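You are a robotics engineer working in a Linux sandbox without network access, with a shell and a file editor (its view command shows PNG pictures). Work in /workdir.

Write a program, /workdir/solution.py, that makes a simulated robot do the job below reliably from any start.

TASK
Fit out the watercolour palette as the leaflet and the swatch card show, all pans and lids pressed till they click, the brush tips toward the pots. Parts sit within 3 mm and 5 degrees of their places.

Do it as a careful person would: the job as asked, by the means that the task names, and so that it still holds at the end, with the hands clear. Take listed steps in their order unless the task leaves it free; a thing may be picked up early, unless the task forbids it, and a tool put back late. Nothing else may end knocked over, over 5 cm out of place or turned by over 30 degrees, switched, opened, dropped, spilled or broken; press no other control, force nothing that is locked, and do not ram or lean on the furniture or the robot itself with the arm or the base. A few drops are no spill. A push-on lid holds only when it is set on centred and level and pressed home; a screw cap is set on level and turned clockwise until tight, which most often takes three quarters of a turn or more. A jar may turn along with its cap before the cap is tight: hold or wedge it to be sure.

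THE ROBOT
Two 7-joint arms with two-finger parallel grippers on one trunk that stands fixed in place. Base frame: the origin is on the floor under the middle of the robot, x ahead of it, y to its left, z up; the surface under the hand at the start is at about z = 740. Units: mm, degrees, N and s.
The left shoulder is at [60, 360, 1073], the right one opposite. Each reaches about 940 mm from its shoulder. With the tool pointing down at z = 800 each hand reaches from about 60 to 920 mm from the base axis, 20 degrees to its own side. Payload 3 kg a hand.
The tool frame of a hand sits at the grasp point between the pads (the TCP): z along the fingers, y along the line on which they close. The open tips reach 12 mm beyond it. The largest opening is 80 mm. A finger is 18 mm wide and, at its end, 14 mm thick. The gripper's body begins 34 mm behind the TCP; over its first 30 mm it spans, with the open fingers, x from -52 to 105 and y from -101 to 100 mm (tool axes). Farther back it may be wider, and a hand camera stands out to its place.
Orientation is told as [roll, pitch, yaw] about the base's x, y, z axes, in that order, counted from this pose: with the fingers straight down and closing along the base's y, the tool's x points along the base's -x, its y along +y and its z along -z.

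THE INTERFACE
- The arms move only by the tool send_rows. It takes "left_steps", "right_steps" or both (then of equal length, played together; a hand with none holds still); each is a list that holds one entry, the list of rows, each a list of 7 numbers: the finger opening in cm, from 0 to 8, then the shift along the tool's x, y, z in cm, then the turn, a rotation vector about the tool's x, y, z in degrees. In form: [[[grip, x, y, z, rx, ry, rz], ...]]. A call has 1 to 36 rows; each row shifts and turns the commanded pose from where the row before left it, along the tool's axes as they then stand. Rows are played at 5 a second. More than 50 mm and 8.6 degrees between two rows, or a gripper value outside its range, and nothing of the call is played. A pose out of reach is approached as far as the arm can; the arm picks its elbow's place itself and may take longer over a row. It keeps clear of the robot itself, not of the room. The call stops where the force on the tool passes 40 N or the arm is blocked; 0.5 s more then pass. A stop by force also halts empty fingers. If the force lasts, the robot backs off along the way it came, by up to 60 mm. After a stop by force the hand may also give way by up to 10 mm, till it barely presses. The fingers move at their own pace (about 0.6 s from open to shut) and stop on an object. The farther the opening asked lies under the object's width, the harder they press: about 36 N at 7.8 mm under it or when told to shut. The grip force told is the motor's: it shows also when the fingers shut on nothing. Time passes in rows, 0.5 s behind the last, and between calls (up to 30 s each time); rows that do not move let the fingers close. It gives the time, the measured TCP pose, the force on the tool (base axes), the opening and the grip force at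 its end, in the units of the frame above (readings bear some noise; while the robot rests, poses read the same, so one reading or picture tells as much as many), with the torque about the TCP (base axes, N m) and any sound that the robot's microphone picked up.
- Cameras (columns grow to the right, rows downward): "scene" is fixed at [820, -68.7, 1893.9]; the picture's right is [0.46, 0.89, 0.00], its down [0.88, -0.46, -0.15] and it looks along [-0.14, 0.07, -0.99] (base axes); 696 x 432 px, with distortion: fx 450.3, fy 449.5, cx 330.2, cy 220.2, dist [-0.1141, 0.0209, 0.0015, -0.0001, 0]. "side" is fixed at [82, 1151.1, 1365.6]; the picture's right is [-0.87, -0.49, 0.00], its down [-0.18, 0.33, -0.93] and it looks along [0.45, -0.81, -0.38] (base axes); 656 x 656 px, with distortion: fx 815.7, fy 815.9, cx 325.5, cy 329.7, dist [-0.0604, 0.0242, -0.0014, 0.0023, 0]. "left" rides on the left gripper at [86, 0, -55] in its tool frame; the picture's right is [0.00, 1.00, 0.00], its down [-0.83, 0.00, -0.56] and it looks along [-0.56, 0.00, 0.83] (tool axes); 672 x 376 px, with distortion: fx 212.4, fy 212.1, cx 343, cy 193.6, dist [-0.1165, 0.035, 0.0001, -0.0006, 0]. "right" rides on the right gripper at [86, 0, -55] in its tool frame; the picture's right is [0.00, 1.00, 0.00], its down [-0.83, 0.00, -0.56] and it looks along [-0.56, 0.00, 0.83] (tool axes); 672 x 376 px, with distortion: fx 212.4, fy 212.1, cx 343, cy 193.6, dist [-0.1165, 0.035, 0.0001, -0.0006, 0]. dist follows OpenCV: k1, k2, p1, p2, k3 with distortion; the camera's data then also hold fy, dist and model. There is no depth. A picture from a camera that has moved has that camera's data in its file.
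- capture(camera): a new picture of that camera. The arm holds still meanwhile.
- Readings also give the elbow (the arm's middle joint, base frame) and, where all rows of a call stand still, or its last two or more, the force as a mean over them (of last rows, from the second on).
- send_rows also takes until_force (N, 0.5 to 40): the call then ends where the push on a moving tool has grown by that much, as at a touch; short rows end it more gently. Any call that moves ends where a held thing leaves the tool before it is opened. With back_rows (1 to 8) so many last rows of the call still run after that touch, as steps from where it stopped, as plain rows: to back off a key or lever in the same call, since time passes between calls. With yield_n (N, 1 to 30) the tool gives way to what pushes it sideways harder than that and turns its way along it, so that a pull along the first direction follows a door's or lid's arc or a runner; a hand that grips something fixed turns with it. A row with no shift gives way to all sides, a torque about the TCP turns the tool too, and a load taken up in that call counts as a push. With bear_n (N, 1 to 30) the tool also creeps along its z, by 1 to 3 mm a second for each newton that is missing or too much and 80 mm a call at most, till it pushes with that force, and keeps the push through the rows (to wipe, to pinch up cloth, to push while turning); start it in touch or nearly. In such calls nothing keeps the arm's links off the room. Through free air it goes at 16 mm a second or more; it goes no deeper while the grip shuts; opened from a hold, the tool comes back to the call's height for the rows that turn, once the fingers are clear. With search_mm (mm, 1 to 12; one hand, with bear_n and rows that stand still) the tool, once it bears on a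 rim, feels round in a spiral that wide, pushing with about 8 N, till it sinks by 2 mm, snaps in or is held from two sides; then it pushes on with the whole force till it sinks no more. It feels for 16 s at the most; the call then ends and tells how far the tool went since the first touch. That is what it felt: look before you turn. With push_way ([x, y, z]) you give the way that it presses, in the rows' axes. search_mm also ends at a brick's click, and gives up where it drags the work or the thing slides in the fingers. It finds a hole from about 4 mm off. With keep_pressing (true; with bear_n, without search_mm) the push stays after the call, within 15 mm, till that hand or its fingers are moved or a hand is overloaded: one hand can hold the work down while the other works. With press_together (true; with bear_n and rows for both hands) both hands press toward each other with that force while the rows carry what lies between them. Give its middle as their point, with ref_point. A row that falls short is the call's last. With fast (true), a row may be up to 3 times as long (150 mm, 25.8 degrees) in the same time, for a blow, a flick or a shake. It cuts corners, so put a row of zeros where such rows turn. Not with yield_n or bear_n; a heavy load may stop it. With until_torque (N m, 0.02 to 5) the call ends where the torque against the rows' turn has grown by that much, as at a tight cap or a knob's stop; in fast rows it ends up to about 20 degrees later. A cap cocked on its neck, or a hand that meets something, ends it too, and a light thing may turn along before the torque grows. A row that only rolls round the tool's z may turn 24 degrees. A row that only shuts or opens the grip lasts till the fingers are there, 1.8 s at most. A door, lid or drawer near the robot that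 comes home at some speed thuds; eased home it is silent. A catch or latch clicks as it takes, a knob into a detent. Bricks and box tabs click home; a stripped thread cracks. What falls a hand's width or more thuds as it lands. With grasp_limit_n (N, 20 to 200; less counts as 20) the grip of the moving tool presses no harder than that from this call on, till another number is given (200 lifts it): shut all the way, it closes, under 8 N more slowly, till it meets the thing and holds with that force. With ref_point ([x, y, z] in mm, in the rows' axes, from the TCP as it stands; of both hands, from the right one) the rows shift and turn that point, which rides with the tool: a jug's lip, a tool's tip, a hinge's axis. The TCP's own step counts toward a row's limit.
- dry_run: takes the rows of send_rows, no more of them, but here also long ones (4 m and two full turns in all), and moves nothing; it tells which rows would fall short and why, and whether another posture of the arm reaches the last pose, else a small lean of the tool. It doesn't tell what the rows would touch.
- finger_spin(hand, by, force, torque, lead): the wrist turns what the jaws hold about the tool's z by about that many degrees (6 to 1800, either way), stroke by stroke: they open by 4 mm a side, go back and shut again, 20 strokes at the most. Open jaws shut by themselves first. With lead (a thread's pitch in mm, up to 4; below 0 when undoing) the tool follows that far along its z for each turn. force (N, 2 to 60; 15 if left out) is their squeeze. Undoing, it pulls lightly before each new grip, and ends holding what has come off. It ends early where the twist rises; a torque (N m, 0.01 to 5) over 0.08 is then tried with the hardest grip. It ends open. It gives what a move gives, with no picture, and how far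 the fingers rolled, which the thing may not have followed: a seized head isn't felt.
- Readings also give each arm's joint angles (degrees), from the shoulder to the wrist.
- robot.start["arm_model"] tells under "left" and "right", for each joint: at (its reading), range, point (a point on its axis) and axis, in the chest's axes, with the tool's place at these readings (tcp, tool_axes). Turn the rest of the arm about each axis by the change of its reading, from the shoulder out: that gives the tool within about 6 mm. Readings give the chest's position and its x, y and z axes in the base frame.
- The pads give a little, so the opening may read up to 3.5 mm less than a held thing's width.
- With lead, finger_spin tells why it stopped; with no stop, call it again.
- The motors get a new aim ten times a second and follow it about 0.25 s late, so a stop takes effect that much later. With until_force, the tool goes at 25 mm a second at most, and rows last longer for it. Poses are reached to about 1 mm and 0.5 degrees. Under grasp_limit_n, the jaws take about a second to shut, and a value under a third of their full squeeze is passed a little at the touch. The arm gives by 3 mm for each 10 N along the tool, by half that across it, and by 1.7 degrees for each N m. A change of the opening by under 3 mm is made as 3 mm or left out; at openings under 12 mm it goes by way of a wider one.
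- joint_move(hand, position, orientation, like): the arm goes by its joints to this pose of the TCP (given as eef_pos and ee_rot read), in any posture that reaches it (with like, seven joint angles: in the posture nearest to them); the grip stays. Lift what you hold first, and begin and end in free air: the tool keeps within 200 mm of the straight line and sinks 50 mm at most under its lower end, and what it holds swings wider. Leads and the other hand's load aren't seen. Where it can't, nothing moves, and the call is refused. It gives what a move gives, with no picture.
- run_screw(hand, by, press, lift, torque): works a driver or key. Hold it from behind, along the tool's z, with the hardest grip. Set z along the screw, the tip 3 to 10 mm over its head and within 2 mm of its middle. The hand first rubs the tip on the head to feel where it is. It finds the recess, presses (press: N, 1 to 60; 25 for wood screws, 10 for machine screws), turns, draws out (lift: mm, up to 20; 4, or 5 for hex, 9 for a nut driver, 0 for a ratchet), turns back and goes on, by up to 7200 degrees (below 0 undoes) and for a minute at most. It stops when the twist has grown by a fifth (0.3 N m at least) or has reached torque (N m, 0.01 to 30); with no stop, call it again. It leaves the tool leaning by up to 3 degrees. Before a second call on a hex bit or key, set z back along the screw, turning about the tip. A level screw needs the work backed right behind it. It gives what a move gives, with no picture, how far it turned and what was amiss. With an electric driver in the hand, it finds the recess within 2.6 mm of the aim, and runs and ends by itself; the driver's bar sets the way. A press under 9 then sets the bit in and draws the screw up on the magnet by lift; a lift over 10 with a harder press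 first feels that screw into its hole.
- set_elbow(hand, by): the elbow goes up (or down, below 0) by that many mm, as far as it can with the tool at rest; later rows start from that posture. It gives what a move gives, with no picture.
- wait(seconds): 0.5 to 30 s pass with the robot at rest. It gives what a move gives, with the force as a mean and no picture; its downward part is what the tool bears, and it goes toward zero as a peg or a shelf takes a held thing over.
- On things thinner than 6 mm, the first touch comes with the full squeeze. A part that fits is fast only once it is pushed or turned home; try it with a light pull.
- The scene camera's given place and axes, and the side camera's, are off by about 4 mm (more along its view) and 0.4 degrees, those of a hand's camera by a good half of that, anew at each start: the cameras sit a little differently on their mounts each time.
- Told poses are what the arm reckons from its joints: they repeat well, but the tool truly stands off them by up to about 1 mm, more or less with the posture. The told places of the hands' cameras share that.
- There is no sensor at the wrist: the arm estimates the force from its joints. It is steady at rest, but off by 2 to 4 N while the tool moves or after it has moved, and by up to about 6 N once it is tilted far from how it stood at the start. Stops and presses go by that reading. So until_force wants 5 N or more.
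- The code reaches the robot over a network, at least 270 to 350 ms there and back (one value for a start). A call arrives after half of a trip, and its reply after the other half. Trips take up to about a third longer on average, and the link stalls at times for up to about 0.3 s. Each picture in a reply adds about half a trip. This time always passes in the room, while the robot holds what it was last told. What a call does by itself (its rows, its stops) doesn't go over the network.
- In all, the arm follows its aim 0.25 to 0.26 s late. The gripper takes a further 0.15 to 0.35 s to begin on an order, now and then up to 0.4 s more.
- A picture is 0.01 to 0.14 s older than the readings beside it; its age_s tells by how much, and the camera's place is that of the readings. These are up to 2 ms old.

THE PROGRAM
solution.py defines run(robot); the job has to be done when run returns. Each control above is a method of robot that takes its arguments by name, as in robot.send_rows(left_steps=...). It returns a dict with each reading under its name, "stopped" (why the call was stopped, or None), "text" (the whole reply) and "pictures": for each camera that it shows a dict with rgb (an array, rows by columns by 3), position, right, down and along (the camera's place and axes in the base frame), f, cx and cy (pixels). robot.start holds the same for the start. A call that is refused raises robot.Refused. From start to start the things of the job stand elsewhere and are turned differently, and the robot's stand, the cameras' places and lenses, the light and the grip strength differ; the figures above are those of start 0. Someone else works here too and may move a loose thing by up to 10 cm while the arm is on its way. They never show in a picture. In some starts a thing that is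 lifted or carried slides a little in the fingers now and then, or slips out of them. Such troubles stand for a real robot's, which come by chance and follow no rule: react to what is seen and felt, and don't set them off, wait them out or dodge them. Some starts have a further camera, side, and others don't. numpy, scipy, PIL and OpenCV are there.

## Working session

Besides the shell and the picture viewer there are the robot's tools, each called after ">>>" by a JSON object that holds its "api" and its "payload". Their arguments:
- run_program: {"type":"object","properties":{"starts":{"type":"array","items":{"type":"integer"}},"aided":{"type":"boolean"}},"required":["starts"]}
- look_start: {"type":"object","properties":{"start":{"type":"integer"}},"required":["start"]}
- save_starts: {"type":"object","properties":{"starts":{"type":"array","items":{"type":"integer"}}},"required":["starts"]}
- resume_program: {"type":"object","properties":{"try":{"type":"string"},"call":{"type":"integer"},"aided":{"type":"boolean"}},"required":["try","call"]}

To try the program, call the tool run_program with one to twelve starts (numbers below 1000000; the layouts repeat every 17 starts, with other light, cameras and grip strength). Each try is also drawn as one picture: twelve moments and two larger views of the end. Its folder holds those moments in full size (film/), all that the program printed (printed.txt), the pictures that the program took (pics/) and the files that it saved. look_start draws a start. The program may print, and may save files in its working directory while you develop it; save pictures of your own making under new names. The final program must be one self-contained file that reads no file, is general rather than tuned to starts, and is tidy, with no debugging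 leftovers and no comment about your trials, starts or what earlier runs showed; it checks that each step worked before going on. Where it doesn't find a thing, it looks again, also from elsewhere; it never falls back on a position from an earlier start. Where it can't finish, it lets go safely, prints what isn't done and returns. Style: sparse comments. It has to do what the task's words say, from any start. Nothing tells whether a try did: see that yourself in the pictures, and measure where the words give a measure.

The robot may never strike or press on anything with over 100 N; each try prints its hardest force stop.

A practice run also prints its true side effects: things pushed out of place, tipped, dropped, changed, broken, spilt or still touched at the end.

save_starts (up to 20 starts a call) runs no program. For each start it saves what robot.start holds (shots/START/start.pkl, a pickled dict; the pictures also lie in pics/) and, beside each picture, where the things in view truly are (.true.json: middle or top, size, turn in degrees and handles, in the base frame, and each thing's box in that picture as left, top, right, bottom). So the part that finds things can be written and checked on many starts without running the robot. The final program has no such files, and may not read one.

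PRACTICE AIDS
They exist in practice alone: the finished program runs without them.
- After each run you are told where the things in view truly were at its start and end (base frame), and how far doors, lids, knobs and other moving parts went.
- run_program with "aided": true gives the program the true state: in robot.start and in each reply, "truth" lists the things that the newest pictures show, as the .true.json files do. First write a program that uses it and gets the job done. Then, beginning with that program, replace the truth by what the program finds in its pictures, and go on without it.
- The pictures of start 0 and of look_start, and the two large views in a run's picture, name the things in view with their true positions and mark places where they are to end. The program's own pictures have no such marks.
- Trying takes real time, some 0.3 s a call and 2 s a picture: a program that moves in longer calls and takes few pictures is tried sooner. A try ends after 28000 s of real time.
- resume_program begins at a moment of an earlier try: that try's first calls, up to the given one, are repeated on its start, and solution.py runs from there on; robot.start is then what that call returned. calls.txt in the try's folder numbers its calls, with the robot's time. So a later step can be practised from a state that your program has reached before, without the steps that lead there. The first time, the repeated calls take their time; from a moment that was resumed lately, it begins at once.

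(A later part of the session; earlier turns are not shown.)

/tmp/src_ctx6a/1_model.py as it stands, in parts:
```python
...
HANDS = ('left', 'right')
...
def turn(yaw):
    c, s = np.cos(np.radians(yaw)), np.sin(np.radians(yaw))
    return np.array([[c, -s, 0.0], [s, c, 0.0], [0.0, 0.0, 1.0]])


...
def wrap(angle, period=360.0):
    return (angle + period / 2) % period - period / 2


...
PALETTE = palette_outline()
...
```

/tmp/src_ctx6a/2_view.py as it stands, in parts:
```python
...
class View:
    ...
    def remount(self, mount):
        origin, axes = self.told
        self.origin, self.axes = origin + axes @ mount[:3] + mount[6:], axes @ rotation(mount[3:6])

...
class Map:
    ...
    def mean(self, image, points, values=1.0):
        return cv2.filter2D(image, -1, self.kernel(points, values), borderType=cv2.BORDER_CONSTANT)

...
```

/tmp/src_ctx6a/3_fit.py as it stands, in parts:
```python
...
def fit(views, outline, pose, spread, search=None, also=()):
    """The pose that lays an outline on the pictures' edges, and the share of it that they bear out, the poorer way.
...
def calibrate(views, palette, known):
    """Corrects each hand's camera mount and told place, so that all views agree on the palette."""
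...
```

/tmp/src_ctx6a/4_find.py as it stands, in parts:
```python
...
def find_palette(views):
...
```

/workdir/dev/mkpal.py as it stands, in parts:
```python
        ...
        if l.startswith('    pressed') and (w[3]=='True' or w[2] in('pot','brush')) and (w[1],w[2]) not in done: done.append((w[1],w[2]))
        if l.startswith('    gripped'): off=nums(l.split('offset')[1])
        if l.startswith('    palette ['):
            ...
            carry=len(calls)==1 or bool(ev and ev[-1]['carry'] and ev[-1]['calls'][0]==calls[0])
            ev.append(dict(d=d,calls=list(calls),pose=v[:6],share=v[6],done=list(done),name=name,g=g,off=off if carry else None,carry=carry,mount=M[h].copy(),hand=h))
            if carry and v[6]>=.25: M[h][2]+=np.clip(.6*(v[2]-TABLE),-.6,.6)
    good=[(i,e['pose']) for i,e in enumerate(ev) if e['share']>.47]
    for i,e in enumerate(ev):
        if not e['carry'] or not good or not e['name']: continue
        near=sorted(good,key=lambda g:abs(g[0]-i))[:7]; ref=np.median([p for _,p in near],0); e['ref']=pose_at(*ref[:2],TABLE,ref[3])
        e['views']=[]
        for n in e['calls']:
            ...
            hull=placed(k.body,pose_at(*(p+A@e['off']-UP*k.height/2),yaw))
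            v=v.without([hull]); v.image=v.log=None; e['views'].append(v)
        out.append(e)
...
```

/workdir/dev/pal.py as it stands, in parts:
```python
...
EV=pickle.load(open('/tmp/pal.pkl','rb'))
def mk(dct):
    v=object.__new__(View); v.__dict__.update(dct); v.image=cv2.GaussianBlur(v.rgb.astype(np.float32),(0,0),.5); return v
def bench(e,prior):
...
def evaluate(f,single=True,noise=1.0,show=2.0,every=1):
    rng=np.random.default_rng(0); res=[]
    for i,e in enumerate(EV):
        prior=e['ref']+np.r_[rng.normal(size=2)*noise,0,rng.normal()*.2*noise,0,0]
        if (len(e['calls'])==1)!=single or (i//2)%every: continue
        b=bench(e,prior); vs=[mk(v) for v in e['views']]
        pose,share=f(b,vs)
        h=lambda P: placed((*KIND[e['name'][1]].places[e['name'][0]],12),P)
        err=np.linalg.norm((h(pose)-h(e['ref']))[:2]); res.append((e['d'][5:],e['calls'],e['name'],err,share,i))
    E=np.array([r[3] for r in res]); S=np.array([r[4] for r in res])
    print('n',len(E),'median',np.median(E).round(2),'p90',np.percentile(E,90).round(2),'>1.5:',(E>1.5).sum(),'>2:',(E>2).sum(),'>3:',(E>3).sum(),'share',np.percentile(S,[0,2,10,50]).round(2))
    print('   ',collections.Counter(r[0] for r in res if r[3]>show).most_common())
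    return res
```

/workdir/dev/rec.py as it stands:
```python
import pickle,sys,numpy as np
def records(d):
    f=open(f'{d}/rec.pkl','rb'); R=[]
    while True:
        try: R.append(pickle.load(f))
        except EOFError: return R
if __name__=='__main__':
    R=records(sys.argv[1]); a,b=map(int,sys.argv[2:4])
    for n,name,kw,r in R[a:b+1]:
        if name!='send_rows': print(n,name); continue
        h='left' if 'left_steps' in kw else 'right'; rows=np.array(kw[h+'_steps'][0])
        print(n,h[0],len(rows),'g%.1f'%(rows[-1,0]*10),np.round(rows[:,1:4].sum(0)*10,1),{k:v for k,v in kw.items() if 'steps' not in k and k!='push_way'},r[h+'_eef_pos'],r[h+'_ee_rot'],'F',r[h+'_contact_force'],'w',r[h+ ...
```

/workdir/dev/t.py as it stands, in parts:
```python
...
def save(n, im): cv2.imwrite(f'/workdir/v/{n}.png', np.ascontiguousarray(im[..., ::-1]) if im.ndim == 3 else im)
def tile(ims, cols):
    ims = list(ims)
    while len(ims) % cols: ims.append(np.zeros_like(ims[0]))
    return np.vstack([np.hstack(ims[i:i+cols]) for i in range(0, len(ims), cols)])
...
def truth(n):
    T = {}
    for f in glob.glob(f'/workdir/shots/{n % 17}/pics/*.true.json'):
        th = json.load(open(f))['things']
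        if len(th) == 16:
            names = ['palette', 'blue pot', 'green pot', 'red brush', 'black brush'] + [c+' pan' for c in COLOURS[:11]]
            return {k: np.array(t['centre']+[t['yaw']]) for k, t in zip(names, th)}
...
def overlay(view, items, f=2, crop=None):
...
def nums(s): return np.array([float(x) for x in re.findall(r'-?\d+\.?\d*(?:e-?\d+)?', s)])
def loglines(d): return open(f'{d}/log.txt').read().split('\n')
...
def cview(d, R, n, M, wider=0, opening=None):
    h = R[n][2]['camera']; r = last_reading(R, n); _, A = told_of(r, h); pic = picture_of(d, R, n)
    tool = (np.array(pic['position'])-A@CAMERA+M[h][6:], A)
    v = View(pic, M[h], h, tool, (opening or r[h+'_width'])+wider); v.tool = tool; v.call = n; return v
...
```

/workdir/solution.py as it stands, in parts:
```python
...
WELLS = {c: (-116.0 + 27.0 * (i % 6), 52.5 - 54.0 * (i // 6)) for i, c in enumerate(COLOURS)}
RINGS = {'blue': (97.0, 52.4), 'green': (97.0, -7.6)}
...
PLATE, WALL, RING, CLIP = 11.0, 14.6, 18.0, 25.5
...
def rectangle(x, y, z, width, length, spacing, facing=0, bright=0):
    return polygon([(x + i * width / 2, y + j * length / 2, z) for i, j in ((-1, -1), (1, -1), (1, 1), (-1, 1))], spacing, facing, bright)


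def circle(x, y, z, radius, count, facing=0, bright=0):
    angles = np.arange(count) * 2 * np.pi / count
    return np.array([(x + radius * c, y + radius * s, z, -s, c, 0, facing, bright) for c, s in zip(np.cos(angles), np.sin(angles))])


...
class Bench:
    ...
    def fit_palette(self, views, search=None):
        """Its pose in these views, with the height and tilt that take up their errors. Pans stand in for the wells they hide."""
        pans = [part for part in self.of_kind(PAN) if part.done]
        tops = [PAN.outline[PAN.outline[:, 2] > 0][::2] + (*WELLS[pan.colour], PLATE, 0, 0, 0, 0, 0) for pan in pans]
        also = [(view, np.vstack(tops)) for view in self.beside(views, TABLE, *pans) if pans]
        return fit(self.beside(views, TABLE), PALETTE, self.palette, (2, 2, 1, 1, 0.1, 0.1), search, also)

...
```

```bash
cd /workdir; grep "palette\|first\|searched\|^calib" runs/013_start6/log.txt | cut -c1-150 | head -60; cat > /tmp/t8.py <<'E'
exec(open('/workdir/dev/pal.py').read())
ims=[]
for i in (36,52,60,479,226,248):
    e=EV[i]; v=mk(e['views'][0]); ims.append(overlay(v,[(PALETTE,e['ref'])],2)[250:,200:1144])
save('a',tile(ims,2))
E
python /tmp/t8.py
```

```text
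palette [621.02  -8.91 740.   184.48   0.     0.  ] 0.5089050901994533
calibrated [618.82  -7.92 740.   184.51   0.     0.  ] [-0.06  0.7   0.96  0.2   0.19 -0.06  0.2   0.   -0.  ] [-0.06 -0.84 -0.1   0.29  0.14  0.01 -0
calibrated [619.24  -4.84 740.   184.5    0.     0.  ] [ 2.22  0.61  1.1   0.17  0.2  -0.08  0.42  0.58 -0.  ] [ 3.38 -0.9   0.26  0.25  0.17  0.06 -0
    palette [68] [618.91  -3.4  740.69 184.12  -0.22  -0.07] 0.49
    palette [68, 70] [618.93  -3.36 740.72 184.13  -0.29  -0.06] 0.49
    first yellow pan off [0.39 0.23 0.42] 1.48
    palette [107] [618.7   -3.56 740.54 184.16  -0.25  -0.06] 0.44
    palette [107, 109] [618.82  -3.48 740.87 184.18  -0.25  -0.03] 0.42
    first yellow pan off [ 1.17 -0.22 -1.92] -0.8
    palette [141] [618.62  -3.7  740.74 184.07  -0.24  -0.06] 0.45
    palette [141, 143] [618.57  -3.51 740.77 184.06  -0.29  -0.11] 0.46
    first orange pan off [ 1.04 -0.07 -2.27] -1.1
    palette [159] [617.93  -4.   740.8  183.99  -0.25  -0.01] 0.5
    palette [159, 161] [617.91  -3.89 740.66 184.    -0.33  -0.11] 0.47
    first red pan off [ 0.99 -0.34 -1.41] -0.34
    palette [179] [619.81  -4.51 740.83 184.25  -0.14   0.03] 0.35
    palette [179, 181] [619.8   -4.4  741.21 184.16  -0.17   0.07] 0.35
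    first pink pan off [ 1.09 -0.58  2.2 ] 3.5
      reply 184 ['the left tool went since the first touch: [-4.3, 0.7, -2.8]', 'stopped in row 8 (left hand): it sank and bears again, or is held fro
    searched [-3.17  0.53 -0.51] 0.8
    palette [199] [619.99  -4.06 740.61 184.15  -0.06   0.  ] 0.33
    palette [199, 201] [620.21  -3.96 740.84 184.02  -0.01  -0.04] 0.33
    first purple pan off [ 0.57 -0.14  2.39] 3.25
      reply 204 ['the left tool went since the first touch: [-4.8, 0.3, -3.3]', 'stopped in row 8 (left hand): it sank and bears again, or is held fro
    searched [-4.32  0.6  -0.81] 0.05
    palette [234] [616.17  -4.5  740.64 183.91  -0.25  -0.15] 0.56
    palette [234, 236] [616.21  -4.64 740.72 183.89  -0.26  -0.2 ] 0.57
    first blue pan off [ 2.13  0.46 -1.77] -0.86
    palette [254] [616.82  -4.25 740.6  184.01  -0.06   0.04] 0.5
    palette [254, 256] [616.73  -4.22 740.58 184.06  -0.01   0.04] 0.45
    first teal pan off [-0.19 -0.11 -0.7 ] -0.2
    palette [275] [615.38  -3.53 740.23 183.9   -0.11  -0.03] 0.37
    palette [275, 277] [615.25  -3.39 740.37 183.9   -0.2   -0.03] 0.38
    first green pan off [ 1.41  0.   -0.13] 0.25
    palette [294] [615.14  -3.54 740.32 183.94  -0.14  -0.04] 0.48
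    palette [294, 296] [615.17  -3.44 740.27 183.91  -0.16  -0.06] 0.39
    first beige pan off [ 1.25  0.17 -1.02] -0.7
    palette [314] [615.66  -4.45 740.4  184.07  -0.05  -0.06] 0.6
    palette [314, 316] [615.74  -4.4  740.54 184.06  -0.01  -0.07] 0.55
    first brown pan off [ 1.12 -0.33 -0.39] 0.2
    palette [347] [612.14  -4.53 740.57 184.04  -0.06  -0.05] 0.39
    palette [347, 349] [612.1   -4.47 740.34 184.01  -0.09  -0.06] 0.29
    first grey pan off [ 0.34 -0.78  2.15] 2.49
      reply 352 ['the left tool went since the first touch: [4.3, 0.7, -2.9]', 'stopped in row 8 (left hand): it sank and bears again, or is held from
    searched [ 4.92  0.04 -0.85] -0.51
    palette [382] [615.74  -4.53 740.22 183.88  -0.12  -0.05] 0.56
    palette [382, 384] [615.09  -4.62 740.27 183.91  -0.13  -0.11] 0.62
    first black pan off [ 0.48 -0.23 -0.08] 0.15
    palette [415] [615.35  -5.03 740.14 183.99  -0.06   0.05] 0.55
    palette [415, 417] [615.54  -5.06 740.27 184.05  -0.08   0.11] 0.55
    first blue pot off [ 0.63 -0.68 -0.08] 0.45
    palette [435] [615.1   -4.47 740.42 184.25  -0.13   0.  ] 0.46
    palette [435, 437] [615.45  -4.51 740.66 184.15  -0.19  -0.02] 0.46
    first green pot off [ 1.16 -0.61 -0.53] 0.09
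    palette [454] [615.28  -4.59 740.89 184.44  -0.11  -0.02] 0.71
    palette [454, 456] [615.09  -4.83 741.06 184.4   -0.18  -0.06] 0.64
    first blue lid off [ 0.45 -0.21 -0.44] 0.71
    palette [473] [614.52  -4.41 740.14 184.24  -0.07  -0.04] 0.56
    palette [473, 475] [614.62  -4.48 740.26 184.25  -0.12  -0.05] 0.56
    first green lid off [-0.15 -0.13  0.78] 0.95
```

View /workdir/v/a.png

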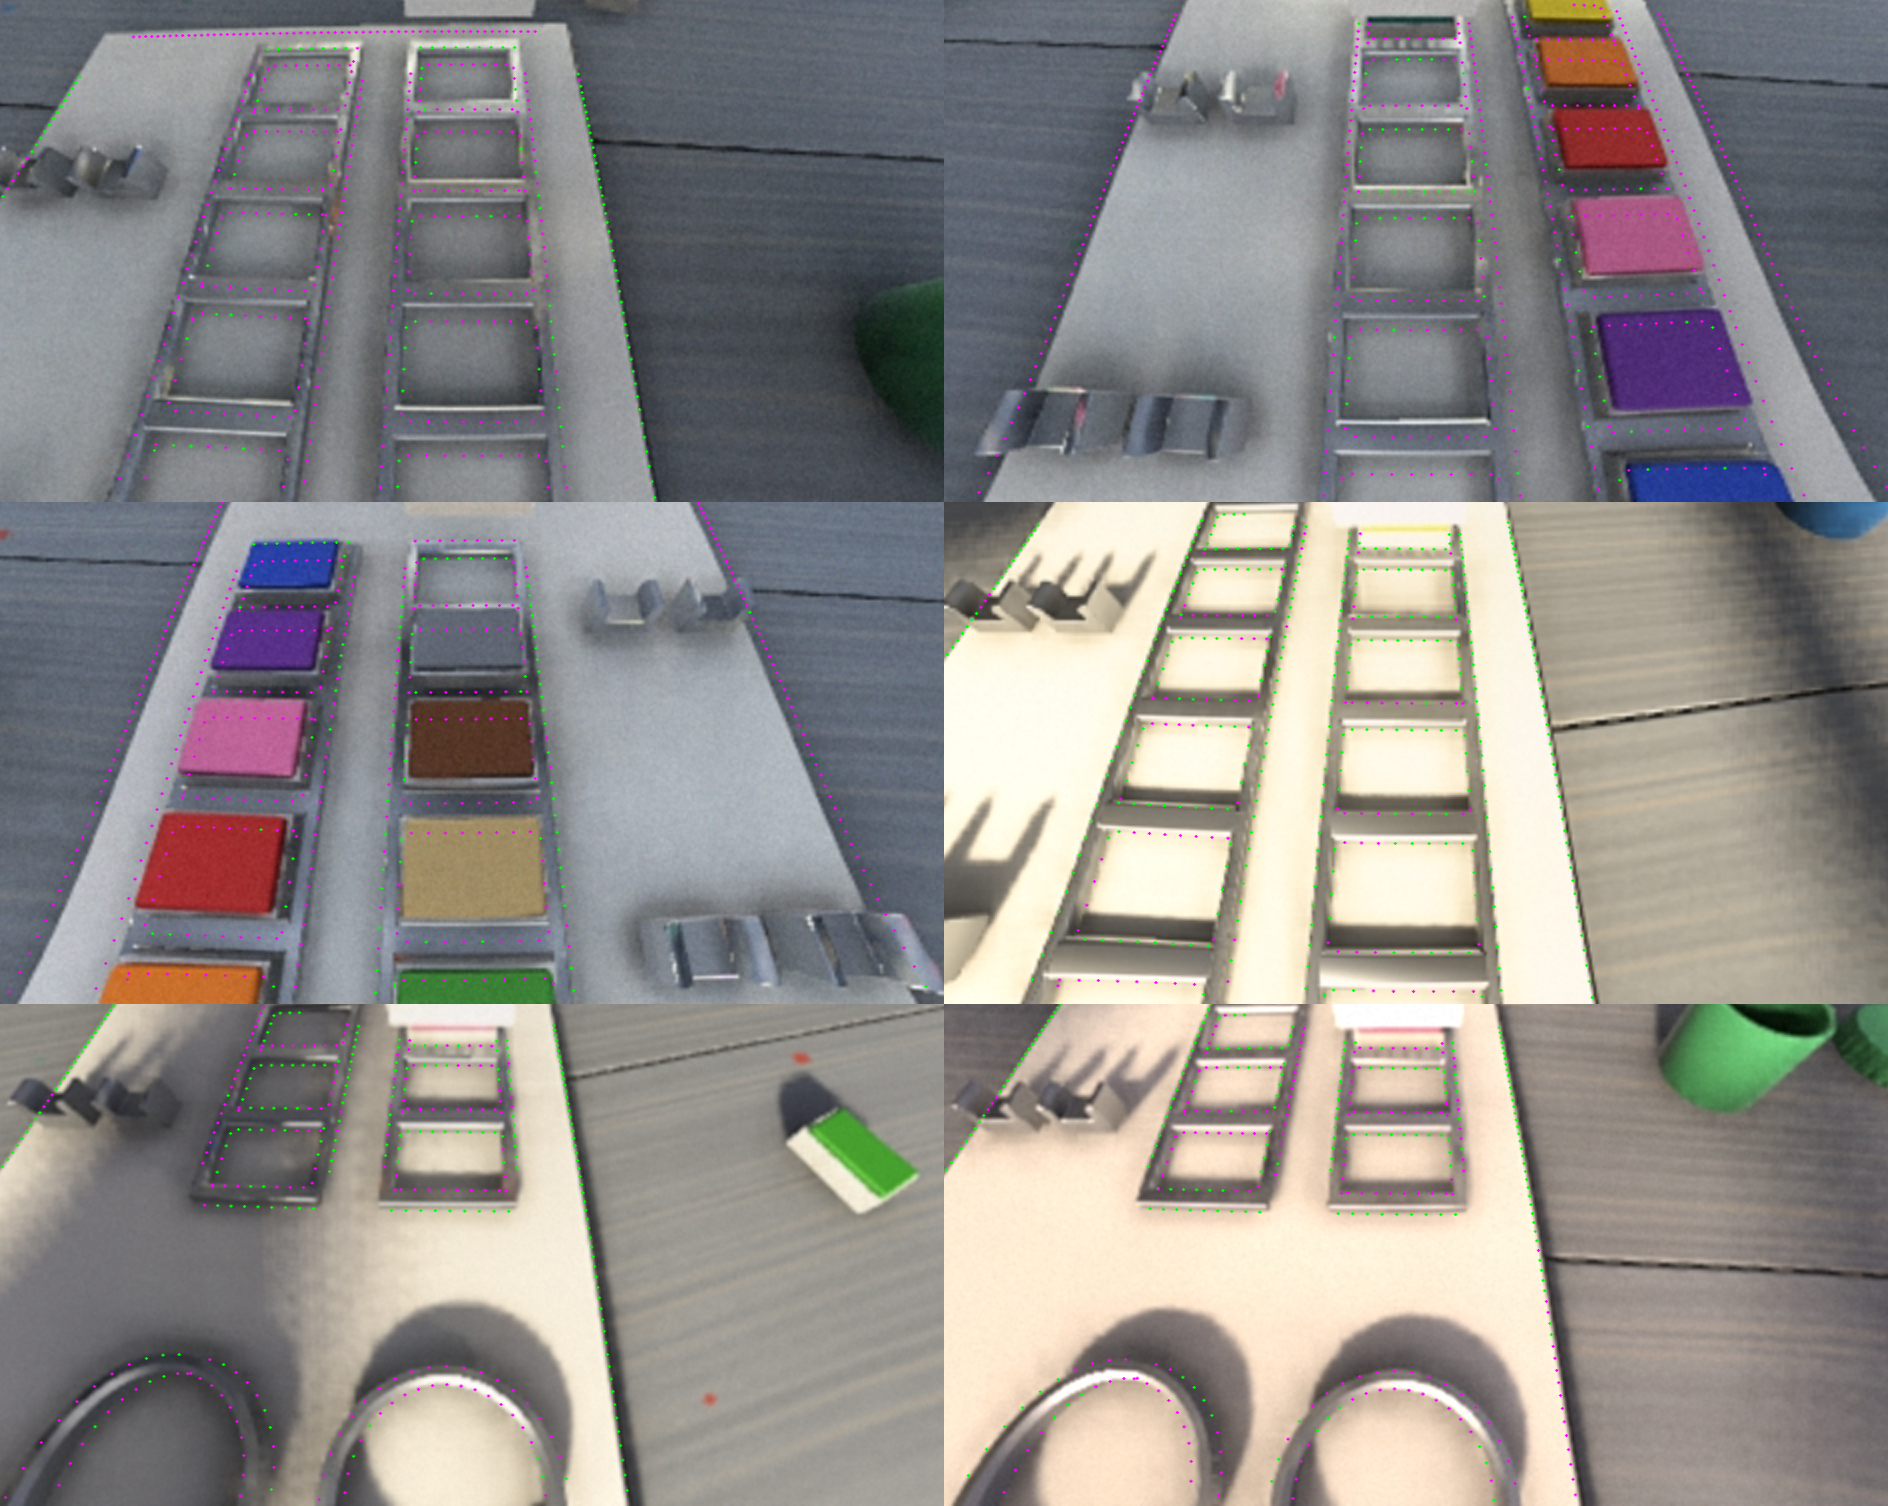

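```bash
cd /workdir; ls runs/018_start26 | head -20; cat > /tmp/t9.py <<'E'
exec(open('/workdir/dev/t.py').read())
for d in sorted(glob.glob('runs/01[3-8]_start*')):
    n=int(d.split('start')[1]); T=truth(n)['palette']; L=loglines(d)
    c=nums([l for l in L if l.startswith('calibrated')][-1])
    f=np.array([nums(l.split(']',1)[1]) for l in L if l.startswith('    palette [')])
    if len(f)==0: continue
    A=turn(T[3])[:2,:2]
    print(d,'survey-truth uv',(c[:2]-T[:2])@A,wrap(c[3]-T[3],180).round(2),'first fits',np.median((f[:8,:2]-T[:2])@A,0),'last',np.median((f[-8:,:2]-T[:2])@A,0),'mounts',c[6:9],c[15:18])
E
python /tmp/t9.py
```

```text
calls.txt
film
film.png
log.txt
pics
printed.txt
rec.pkl
solution.py
runs/013_start5 survey-truth uv [ 0.47 -0.15] -0.2 first fits [ 1.42 -1.1 ] last [1.81 0.46] mounts [-0.88  1.11  0.46] [ 2.3  -3.   -1.54]
runs/013_start6 survey-truth uv [-0.25 -0.14] 0.5 first fits [ 0.24 -1.49] last [ 3.88 -0.79] mounts [2.22 0.61 1.1 ] [ 3.38 -0.9   0.26]
runs/014_start18 survey-truth uv [0.67 0.03] 0.08 first fits [ 0.18 -0.28] last [ 0.64 -0.44] mounts [ 0.42 -1.52 -2.09] [0.05 1.14 3.17]
runs/014_start19 survey-truth uv [-0.26  0.06] 0.01 first fits [-0.26 -0.09] last [-0.46  0.73] mounts [ 1.31  1.13 -3.15] [ 0.63  0.86 -3.44]
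runs/014_start20 survey-truth uv [ 1.01 -0.73] 0.53 first fits [ 1.36 -1.12] last [ 1.94 -1.49] mounts [-0.36  0.66  0.83] [ 0.01 -0.23 -2.65]
runs/015_start0 survey-truth uv [-0.4   0.04] 0.06 first fits [-0.72 -0.29] last [-0.72 -0.29] mounts [ 2.03  0.28 -1.55] [-0.37  0.16  1.2 ]
runs/015_start19 survey-truth uv [-0.31  0.08] -0.01 first fits [-0.35  0.08] last [-0.35  0.08] mounts [ 1.6   1.47 -3.04] [ 0.67  1.35 -3.34]
runs/016_start22 survey-truth uv [ 0.75 -0.7 ] -0.1 first fits [ 0.76 -0.91] last [0.99 0.89] mounts [-1.84  0.22 -2.44] [-0.95 -0.38 -0.83]
runs/017_start23 survey-truth uv [ 0.37 -0.33] 0.51 first fits [ 0.18 -1.04] last [ 0.87 -0.92] mounts [-0.8   0.28 -1.71] [ 3.48 -1.   -1.29]
runs/017_start24 survey-truth uv [-0.6   0.31] 0.4 first fits [-0.67 -0.18] last [-1.18  0.96] mounts [ 0.32  0.41 -0.82] [ 1.59 -0.99 -5.09]
runs/018_start25 survey-truth uv [-0.19 -0.19] -0.21 first fits [-0.71 -0.56] last [-0.16  0.2 ] mounts [1.   0.58 3.44] [0.17 0.59 2.63]
runs/018_start26 survey-truth uv [-0.24  0.38] 0.23 first fits [4.04 2.99] last [-0.77  1.84] mounts [ 0.92  0.81 -0.83] [2.36 0.24 1.63]
runs/018_start27 survey-truth uv [-0.42 -0.58] -0.31 first fits [-0.35 -1.47] last [ 0.2  -0.04] mounts [ 1.25  1.51 -4.16] [ 5.22  0.26 -5.39]
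runs/018_start28 survey-truth uv [ 0.24 -0.39] -0.07 first fits [-0.15 -0.39] last [-0.8   0.04] mounts [ 2.74  1.58 -2.03] [ 1.47  1.19 -0.66]
runs/018_start29 survey-truth uv [-2.16 -0.69] 0.29 first fits [-3.39 -0.12] last [0.32 1.21] mounts [-0.28  1.06 -0.51] [0.56 0.54 2.53]
runs/018_start30 survey-truth uv [-0.36 -0.55] 0.51 first fits [-0.18 -0.77] last [ 0.36 -0.82] mounts [-2.49  3.    0.1 ] [ 0.71 -0.14  0.81]
```

```bash
cd /workdir; grep -c refocus runs/01[3467]_start*/solution.py; python - <<'E'
s=open('/workdir/dev/mkpal.py').read()
s=s.replace("ev=[]\n","ev=[]; still=True; refo='refocus' in open(d+'/solution.py').read(); T=truth(int(d.split('start')[1]))['palette']\n")
s=s.replace("        if l.startswith('    gripped')","        if l.startswith('    searched') and name and name[1]!='lid': still=False\n        if l.startswith('    gripped')")
s=s.replace("hand=h))","hand=h,still=still))").replace("if carry and v[6]>=.25","if refo and carry and v[6]>=.25")
s=s.replace("        e['views']=[]","        if e['still'] and i<14: e['ref'][:2]=T[:2]\n        e['views']=[]")
s=s.replace("if not e['carry'] or not good or not e['name']: continue","if not e['carry'] or not good or not e['name']: continue")
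s=s.replace("v.image=v.log=None;","v.image=v.log=None; v.free=np.packbits(v.free); v.rgb=cv2.imencode('.png',v.rgb)[1];")
open('/workdir/dev/mkpal.py','w').write(s)
s=open('/workdir/dev/pal.py').read()
s=s.replace("v.__dict__.update(dct);","v.__dict__.update(dct); v.rgb=cv2.imdecode(v.rgb,1); v.free=np.unpackbits(v.free).reshape(v.rgb.shape[:2]);")
s=s.replace("err=np.linalg.norm((h(pose)-h(e['ref']))[:2]);","uv=(h(pose)-h(e['ref']))@turn(e['ref'][3]); err=np.linalg.norm(uv[:2]);").replace("err,share,i))","err,share,i,uv[:2]))")
s=s.replace("    print('   ',coll","    U=np.abs([r[6] for r in res]); print('    u med/p90/p97',np.percentile(U[:,0],[50,90,97]),'v',np.percentile(U[:,1],[50,90,97]))\n    print('   ',coll")
open('/workdir/dev/pal.py','w').write(s)
E
python dev/mkpal.py; ls -la /tmp/pal.pkl
cat > /tmp/t7.py <<'E'
exec(open('/workdir/dev/pal.py').read())
def outline(plate=3,top=(1,),foot=1,crease=None,sp=4):
    rows=[rectangle(0,0,PLATE,285,180,plate,0,1)]
    shapes=[(lambda z,f,b,v=v: rectangle(-48.5,v,z,165.3,37.4,sp,-f,-b)) for v in (52.5,-1.5)]
    shapes+=[(lambda z,f,b,u=u,v=v: rectangle(u,v,z,21.1,31.2,sp,f,b)) for u,v in WELLS.values()]
    tops=[WALL]*len(shapes)
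    for u,v in RINGS.values():
        shapes+=[lambda z,f,b,u=u,v=v: circle(u,v,z,24,int(160/sp),-f,-b),lambda z,f,b,u=u,v=v: circle(u,v,z,20.6,int(160/sp),f,b)]; tops+=[RING]*2
    for s,z in zip(shapes,tops):
        rows+=[s(z,1,b) for b in top]
        if foot is not None: rows.append(s(PLATE,-1,foot))
        if crease is not None: rows.append(s(z,-1,crease))
    return np.vstack(rows)
if __name__=='__main__' and len(sys.argv)<2:
  for name,o in dict(V0=outline(),plate1=outline(1),V2=outline(1.5,(0,),None,0),V3=outline(1.5,(1,),1,0),V4=outline(1.5,(0,),1,0),V5=outline(1.5,(0,),0,0),V6=outline(1.5,(1,),None,0),V7=outline(1.5,(1,),None,None)).items():
    PALETTE=o; print(name,len(o)); evaluate(lambda b,vs:b.fit_palette(vs,(4,4,1)))
E
python /tmp/t7.py
```

```text
runs/013_start5/solution.py:0
runs/013_start6/solution.py:0
runs/014_start18/solution.py:2
runs/014_start19/solution.py:2
runs/014_start20/solution.py:2
runs/016_start21/solution.py:2
runs/016_start22/solution.py:2
runs/017_start23/solution.py:2
runs/017_start24/solution.py:2
547
-rw-r--r-- 1 agent agent 321854893 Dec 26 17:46 /tmp/pal.pkl
V0 1654
n 286 median 0.61 p90 1.51 >1.5: 31 >2: 19 >3: 15 share [0.24 0.28 0.45 0.64]
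    u med/p90/p97 [0.42 1.25 3.6 ] v [0.24 0.87 1.49]
    [('018_start26', 8), ('016_start22', 3), ('018_start29', 3), ('017_start23', 2), ('013_start6', 1), ('014_start20', 1), ('017_start24', 1)]
plate1 2274
n 286 median 0.58 p90 1.45 >1.5: 28 >2: 14 >3: 6 share [0.25 0.38 0.51 0.69]
    u med/p90/p97 [0.4  1.16 1.76] v [0.22 0.87 1.48]
    [('018_start26', 4), ('016_start22', 2), ('017_start23', 2), ('018_start29', 2), ('013_start5', 1), ('013_start6', 1), ('017_start24', 1), ('018_start30', 1)]
V2 1964
n 286 median 0.57 p90 1.25 >1.5: 15 >2: 5 >3: 1 share [0.45 0.52 0.62 0.73]
    u med/p90/p97 [0.38 0.98 1.41] v [0.23 0.86 1.51]
    [('013_start6', 2), ('018_start26', 1), ('018_start27', 1), ('018_start29', 1)]
V3 2636
n 286 median 0.56 p90 1.27 >1.5: 19 >2: 9 >3: 4 share [0.3  0.42 0.51 0.65]
    u med/p90/p97 [0.38 0.93 1.33] v [0.22 0.9  1.58]
    [('018_start26', 3), ('013_start5', 1), ('013_start6', 1), ('016_start22', 1), ('017_start24', 1), ('018_start25', 1), ('018_start29', 1)]
V4 2636
n 286 median 0.56 p90 1.27 >1.5: 21 >2: 9 >3: 3 share [0.41 0.46 0.55 0.68]
    u med/p90/p97 [0.37 0.98 1.34] v [0.23 0.89 1.58]
    [('018_start26', 3), ('013_start6', 2), ('013_start5', 1), ('017_start24', 1), ('018_start25', 1), ('018_start29', 1)]
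V5 2636
n 286 median 0.56 p90 1.27 >1.5: 19 >2: 7 >3: 2 share [0.42 0.52 0.6  0.7 ]
    u med/p90/p97 [0.38 0.99 1.38] v [0.23 0.88 1.52]
    [('013_start6', 2), ('018_start26', 2), ('017_start24', 1), ('018_start25', 1), ('018_start29', 1)]
V6 1964
n 286 median 0.59 p90 1.33 >1.5: 20 >2: 9 >3: 3 share [0.42 0.48 0.57 0.69]
    u med/p90/p97 [0.4  0.97 1.36] v [0.24 0.91 1.7 ]
    [('013_start6', 3), ('018_start26', 3), ('017_start24', 1), ('018_start25', 1), ('018_start29', 1)]
V7 1292
n 286 median 0.56 p90 1.31 >1.5: 23 >2: 10 >3: 4 share [0.37 0.44 0.52 0.72]
    u med/p90/p97 [0.39 1.04 1.47] v [0.22 0.83 1.5 ]
    [('018_start26', 3), ('013_start6', 2), ('014_start20', 1), ('017_start23', 1), ('018_start25', 1), ('018_start27', 1), ('018_start29', 1)]
```

```bash
cd /workdir; cat > /tmp/t10.py <<'E'
import sys; sys.argv.append('x'); exec(open('/tmp/t7.py').read())
for name,o in dict(V2p1=outline(1,(0,),None,0),V2p2=outline(2,(0,),None,0),V2p3=outline(3,(0,),None,0),V2sp6=outline(2,(0,),None,0,6),V2sp6b=outline(1.5,(0,),None,0,6),V8=outline(1.5,(0,),None,-1),V9=outline(1.5,(0,1),None,0)).items():
    PALETTE=o; print(name,len(o)); evaluate(lambda b,vs:b.fit_palette(vs,(4,4,1)))
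PALETTE=outline(1.5,(0,),None,0)
for s in (3,2):
    print(s); r=evaluate(lambda b,vs:b.fit_palette(vs,(s,s,.7)),noise=.7)
    for x in r:
        if x[3]>1.8: print('     ',x[0],x[1],x[2],x[6],round(x[4],2),x[5])
print('pairs'); r=evaluate(lambda b,vs:b.fit_palette(vs),single=False,noise=.4)
for nm,o in (('old',outline()),('new',PALETTE)):
  PALETTE=o
  for noise in (10,40):
    r=evaluate(lambda b,vs:b.fit_palette(vs,(4,4,1)),noise=noise,show=1e9); S=[x[4] for x in r if x[3]>4]; print(nm,noise,'wrong shares',np.percentile(S,[10,50,75,90,97,100]))
E
python /tmp/t10.py
```

```text
V2p1 2274
n 286 median 0.56 p90 1.27 >1.5: 16 >2: 5 >3: 2 share [0.45 0.53 0.64 0.74]
    u med/p90/p97 [0.38 0.96 1.36] v [0.22 0.85 1.47]
    [('013_start6', 2), ('018_start25', 1), ('018_start26', 1), ('018_start29', 1)]
V2p2 1808
n 286 median 0.58 p90 1.27 >1.5: 18 >2: 4 >3: 1 share [0.46 0.53 0.61 0.72]
    u med/p90/p97 [0.39 0.97 1.42] v [0.24 0.86 1.4 ]
    [('013_start6', 2), ('018_start26', 1), ('018_start29', 1)]
V2p3 1654
n 286 median 0.6 p90 1.23 >1.5: 17 >2: 6 >3: 1 share [0.47 0.53 0.6  0.7 ]
    u med/p90/p97 [0.4  0.97 1.29] v [0.25 0.9  1.54]
    [('013_start6', 2), ('018_start26', 2), ('018_start27', 1), ('018_start29', 1)]
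V2sp6 1376
n 286 median 0.58 p90 1.22 >1.5: 15 >2: 5 >3: 1 share [0.46 0.55 0.63 0.74]
    u med/p90/p97 [0.38 0.99 1.39] v [0.24 0.84 1.43]
    [('013_start6', 2), ('018_start26', 2), ('018_start29', 1)]
V2sp6b 1532
n 286 median 0.57 p90 1.25 >1.5: 16 >2: 7 >3: 2 share [0.43 0.55 0.64 0.75]
    u med/p90/p97 [0.38 0.96 1.42] v [0.23 0.83 1.42]
    [('013_start6', 2), ('018_start26', 2), ('014_start20', 1), ('018_start25', 1), ('018_start29', 1)]
V8 1964
n 286 median 0.58 p90 1.3 >1.5: 17 >2: 6 >3: 0 share [0.44 0.5  0.57 0.67]
    u med/p90/p97 [0.39 1.05 1.3 ] v [0.22 0.85 1.44]
    [('013_start6', 2), ('013_start5', 1), ('016_start22', 1), ('018_start26', 1), ('018_start29', 1)]
V9 2636
n 286 median 0.59 p90 1.36 >1.5: 21 >2: 9 >3: 2 share [0.41 0.49 0.56 0.68]
    u med/p90/p97 [0.38 1.   1.37] v [0.24 0.93 1.82]
    [('013_start6', 3), ('018_start26', 3), ('017_start24', 1), ('018_start27', 1), ('018_start29', 1)]
3
n 286 median 0.57 p90 1.29 >1.5: 15 >2: 5 >3: 1 share [0.49 0.55 0.62 0.73]
    u med/p90/p97 [0.37 0.97 1.42] v [0.23 0.85 1.51]
    [('013_start6', 2), ('018_start26', 1), ('018_start27', 1), ('018_start29', 1)]
      013_start6 [np.int64(68)] ('yellow', 'pan') [-1.53 -2.05] 0.7 36
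      013_start6 [np.int64(107)] ('yellow', 'pan') [-1.42 -1.94] 0.72 38
      013_start6 [np.int64(141)] ('orange', 'pan') [-0.84 -1.69] 0.7 40
      017_start24 [np.int64(153)] ('red', 'pan') [-1.9  -0.29] 0.7 280
      018_start26 [np.int64(138)] ('yellow', 'pan') [-0.21 -2.37] 0.66 350
      018_start26 [np.int64(200)] ('yellow', 'pan') [-0.16 -1.99] 0.67 352
      018_start27 [np.int64(61)] ('yellow', 'pan') [-0.83 -1.86] 0.74 405
      018_start29 [np.int64(71)] ('yellow', 'pan') [-2.46 -2.72] 0.76 477
2
n 286 median 0.56 p90 1.22 >1.5: 16 >2: 5 >3: 1 share [0.46 0.53 0.62 0.73]
    u med/p90/p97 [0.38 0.95 1.32] v [0.23 0.84 1.49]
    [('013_start6', 2), ('018_start26', 1), ('018_start27', 1), ('018_start29', 1)]
      013_start5 [np.int64(140)] ('red', 'pan') [ 1.48 -1.18] 0.75 4
      013_start5 [np.int64(234)] ('teal', 'pan') [ 1.72 -0.6 ] 0.75 12
      013_start6 [np.int64(68)] ('yellow', 'pan') [-0.63 -2.21] 0.75 36
      013_start6 [np.int64(107)] ('yellow', 'pan') [-1.3  -2.05] 0.74 38
      013_start6 [np.int64(141)] ('orange', 'pan') [-0.84 -1.71] 0.7 40
      017_start24 [np.int64(153)] ('red', 'pan') [-1.9  -0.28] 0.7 280
      018_start26 [np.int64(138)] ('yellow', 'pan') [-0.27 -2.42] 0.66 350
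      018_start26 [np.int64(200)] ('yellow', 'pan') [-0.15 -1.99] 0.67 352
      018_start27 [np.int64(61)] ('yellow', 'pan') [-0.84 -1.85] 0.74 405
      018_start29 [np.int64(71)] ('yellow', 'pan') [-1.63 -2.66] 0.75 477
pairs
n 261 median 0.53 p90 1.19 >1.5: 7 >2: 0 >3: 0 share [0.36 0.5  0.57 0.69]
    u med/p90/p97 [0.35 0.74 1.02] v [0.24 0.92 1.3 ]
    []
n 286 median 7.68 p90 23.08 >1.5: 219 >2: 211 >3: 204 share [0.03 0.06 0.09 0.24]
    u med/p90/p97 [ 2.47 17.99 24.68] v [ 1.25 17.65 21.18]
    []
old 10 wrong shares [0.08 0.17 0.25 0.33 0.4  0.57]
n 286 median 44.11 p90 84.09 >1.5: 286 >2: 285 >3: 285 share [0.03 0.05 0.07 0.12]
    u med/p90/p97 [24.84 59.27 91.67] v [25.49 61.59 83.43]
    []
old 40 wrong shares [0.07 0.12 0.16 0.2  0.29 0.56]
n 286 median 7.59 p90 22.13 >1.5: 216 >2: 209 >3: 194 share [0.05 0.08 0.11 0.27]
    u med/p90/p97 [ 2.   18.02 26.01] v [ 0.96 17.42 20.7 ]
    []
new 10 wrong shares [0.1  0.19 0.27 0.36 0.4  0.68]
n 286 median 42.62 p90 83.34 >1.5: 285 >2: 285 >3: 285 share [0.05 0.06 0.08 0.14]
    u med/p90/p97 [25.37 59.84 92.91] v [24.62 62.81 83.74]
    []
new 40 wrong shares [0.08 0.14 0.17 0.23 0.33 0.51]
```

```bash
cd /workdir; grep -m3 -A1 "palette \[\|first" runs/018_start29/log.txt | cut -c1-150; grep "first yellow\|searched" runs/018_start29/log.txt runs/018_start27/log.txt| head; cat > /tmp/t11.py <<'E'
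import sys; sys.argv.append('x'); exec(open('/tmp/t7.py').read())
OLD=outline(); NEW=outline(2,(0,),None,0); res={}
for d in sorted(glob.glob('runs/01[3-8]_start*')):
    n=int(d.split('start')[1]); T=truth(n)['palette']; L=loglines(d); R=records(d); A=turn(T[3])[:2,:2]
    marks=[i for i,l in enumerate(L) if l.startswith('calibrated')]
    calls=[[int(l.split()[2]) for l in L[:m] if l.startswith('      slack') and l.split()[2]!='0'] for m in marks]
    if len(calls[1])!=14: print(d,'skip',len(calls[1])); continue
    Z={h:np.zeros(9) for h in HANDS}; line=d[5:]
    for name,PALETTE in (('old',OLD),('new',NEW)):
        vs=[cview(d,R,c,Z) for c in calls[1]]
        p,share=find_palette(vs[:8]); other=fit(vs[:8],PALETTE,p+(0,0,0,180,0,0),(5,5,0,2,0,0),(3,3,1.2))[1]
        p,M=calibrate(vs[:8],p,Z)
        for v in vs: v.remount(M[v.hand])
        s2=fit(vs[-3:],PALETTE,p,(3,3,1,1,0,0),(6,6,1))[1]
        p,M=calibrate(vs,p,M); s3=fit(vs[8:],PALETTE,p,(3,3,1,1,0,0))[1]
        e=(p[:2]-T[:2])@A; res.setdefault(name,[]).append([*e,wrap(p[3]-T[3],180)])
        fin=[x for x in EV if x['d']==d]; dz=[ (M[h][2]-[x for x in fin if x['hand']==h][-1]['mount'][2]) if any(x['hand']==h for x in fin) else np.nan for h in HANDS]
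        line+=f" | {name} {share:.2f}/{other:.2f} {s2:.2f} {s3:.2f} {e} {wrap(p[3]-T[3],360):.2f} dz {np.array(dz)}"
    print(line)
for k,v in res.items(): print(k,np.sqrt((np.array(v)**2).mean(0)))
E
python /tmp/t11.py
```

```text
palette [443.78  30.92 740.   174.28   0.     0.  ] 0.5534119715885039
calibrated [444.57  30.2  740.   174.31   0.     0.  ] [-0.55  0.24 -1.31 -0.06  0.19 -0.05  0.01 -0.14  0.03] [ 0.56 -0.38  2.63 -0.15 -0.07  0.19 -0
--
    palette [71] [448.46  31.16 740.62 174.06  -0.22  -0.01] 0.36
      reply 72 ['head pan, tilt: [0.3, 52.0]']
--
    palette [71, 73] [448.32  31.19 740.2  174.1   -0.17   0.05] 0.34
      reply 74 ['head pan, tilt: [0.3, 52.0]']
runs/018_start29/log.txt:    first yellow pan off [0.37 0.03 3.14] 3.43
runs/018_start29/log.txt:    searched [-3.95 -2.31  0.35] 0.64
runs/018_start29/log.txt:    searched [-3.13  0.06 -1.37] -0.92
runs/018_start29/log.txt:    searched [-3.26 -0.02 -1.51] -1.43
runs/018_start29/log.txt:    searched [-0.63 -0.18  1.36] 1.35
runs/018_start27/log.txt:    first yellow pan off [-0.38  0.22  0.31] 0.9
runs/018_start27/log.txt:    searched again True
runs/018_start27/log.txt:    searched [-2.35  0.24  1.93] 2.06
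runs/018_start27/log.txt:    searched [-0.38 -0.78  1.19] 1.01
runs/018_start27/log.txt:    searched [ 0.01 -0.47  0.21] 0.21
013_start5 | old 0.38/0.17 0.41 0.55 [ 0.47 -0.15] -0.20 dz [ 0.01 -0.  ] | new 0.45/0.26 0.57 0.65 [0.77 0.09] -0.25 dz [0.14 0.06]
013_start6 | old 0.51/0.22 0.29 0.46 [-0.26 -0.14] 0.50 dz [0. 0.] | new 0.55/0.31 0.46 0.66 [-0.24 -0.04] 0.52 dz [0.36 0.06]
014_start18 | old 0.53/0.23 0.54 0.58 [0.67 0.03] 0.08 dz [-1.76  0.52] | new 0.56/0.33 0.62 0.67 [ 0.52 -0.03] 0.04 dz [-1.73  0.59]
014_start19 | old 0.28/0.18 0.64 0.63 [-0.26  0.06] 0.01 dz [-0.41  1.01] | new 0.38/0.27 0.69 0.67 [-0.33  0.01] 0.02 dz [-0.29  1.12]
014_start20 | old 0.43/0.17 0.50 0.52 [ 1.01 -0.73] 0.53 dz [-0.44  0.92] | new 0.45/0.26 0.54 0.64 [ 0.81 -0.82] 0.47 dz [-0.48  1.  ]
015_start0 | old 0.40/0.21 0.54 0.65 [-0.4   0.04] 0.06 dz [nan nan] | new 0.48/0.29 0.57 0.70 [-0.48  0.03] 0.04 dz [nan nan]
015_start19 | old 0.29/0.18 0.59 0.62 [-0.31  0.08] -0.01 dz [nan nan] | new 0.39/0.28 0.69 0.68 [-0.36  0.04] -0.01 dz [nan nan]
016_start21 | old 0.38/0.17 0.50 0.67 [ 0.23 -0.06] 0.04 dz [nan nan] | new 0.46/0.23 0.51 0.71 [ 0.15 -0.01] 0.04 dz [nan nan]
016_start22 | old 0.43/0.21 0.38 0.46 [ 0.75 -0.7 ] -0.10 dz [0.46 0.86] | new 0.44/0.30 0.47 0.59 [ 0.94 -0.66] -0.10 dz [0.49 0.98]
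017_start23 | old 0.43/0.20 0.46 0.44 [ 0.37 -0.32] 0.51 dz [1.17 1.47] | new 0.44/0.30 0.61 0.56 [ 0.68 -0.32] 0.57 dz [1.32 1.58]
017_start24 | old 0.50/0.23 0.39 0.48 [-0.6   0.31] 0.40 dz [0.74 1.47] | new 0.51/0.34 0.52 0.61 [-0.32  0.36] 0.31 dz [1.05 1.65]
018_start25 | old 0.45/0.23 0.49 0.65 [-0.2  -0.19] -0.21 dz [ 0.49 -1.1 ] | new 0.58/0.31 0.54 0.71 [-0.06 -0.24] -0.17 dz [ 0.39 -1.14]
018_start26 | old 0.46/0.20 0.44 0.51 [-0.24  0.39] 0.23 dz [-0.09  0.93] | new 0.51/0.29 0.50 0.60 [-0.34  0.25] 0.30 dz [0.11 1.  ]
018_start27 | old 0.25/0.15 0.27 0.55 [-0.43 -0.58] -0.31 dz [0.43 1.83] | new 0.25/0.21 0.38 0.64 [-0.21 -0.41] -0.33 dz [0.3  1.75]
018_start28 | old 0.46/0.18 0.43 0.54 [ 0.24 -0.39] -0.07 dz [-0.61  0.12] | new 0.52/0.29 0.48 0.70 [ 0.2  -0.52] -0.04 dz [-0.58 -0.02]
018_start29 | old 0.55/0.26 0.42 0.46 [-2.16 -0.69] 0.29 dz [-0.39  1.48] | new 0.64/0.35 0.47 0.49 [-1.88 -0.69] 0.28 dz [-0.36  1.31]
018_start30 | old 0.41/0.26 0.33 0.45 [-0.36 -0.55] 0.51 dz [0.76 0.75] | new 0.48/0.34 0.39 0.63 [-0.4  -0.35] 0.53 dz [0.88 0.75]
old [0.7 0.4 0.3]
new [0.66 0.38 0.31]
```

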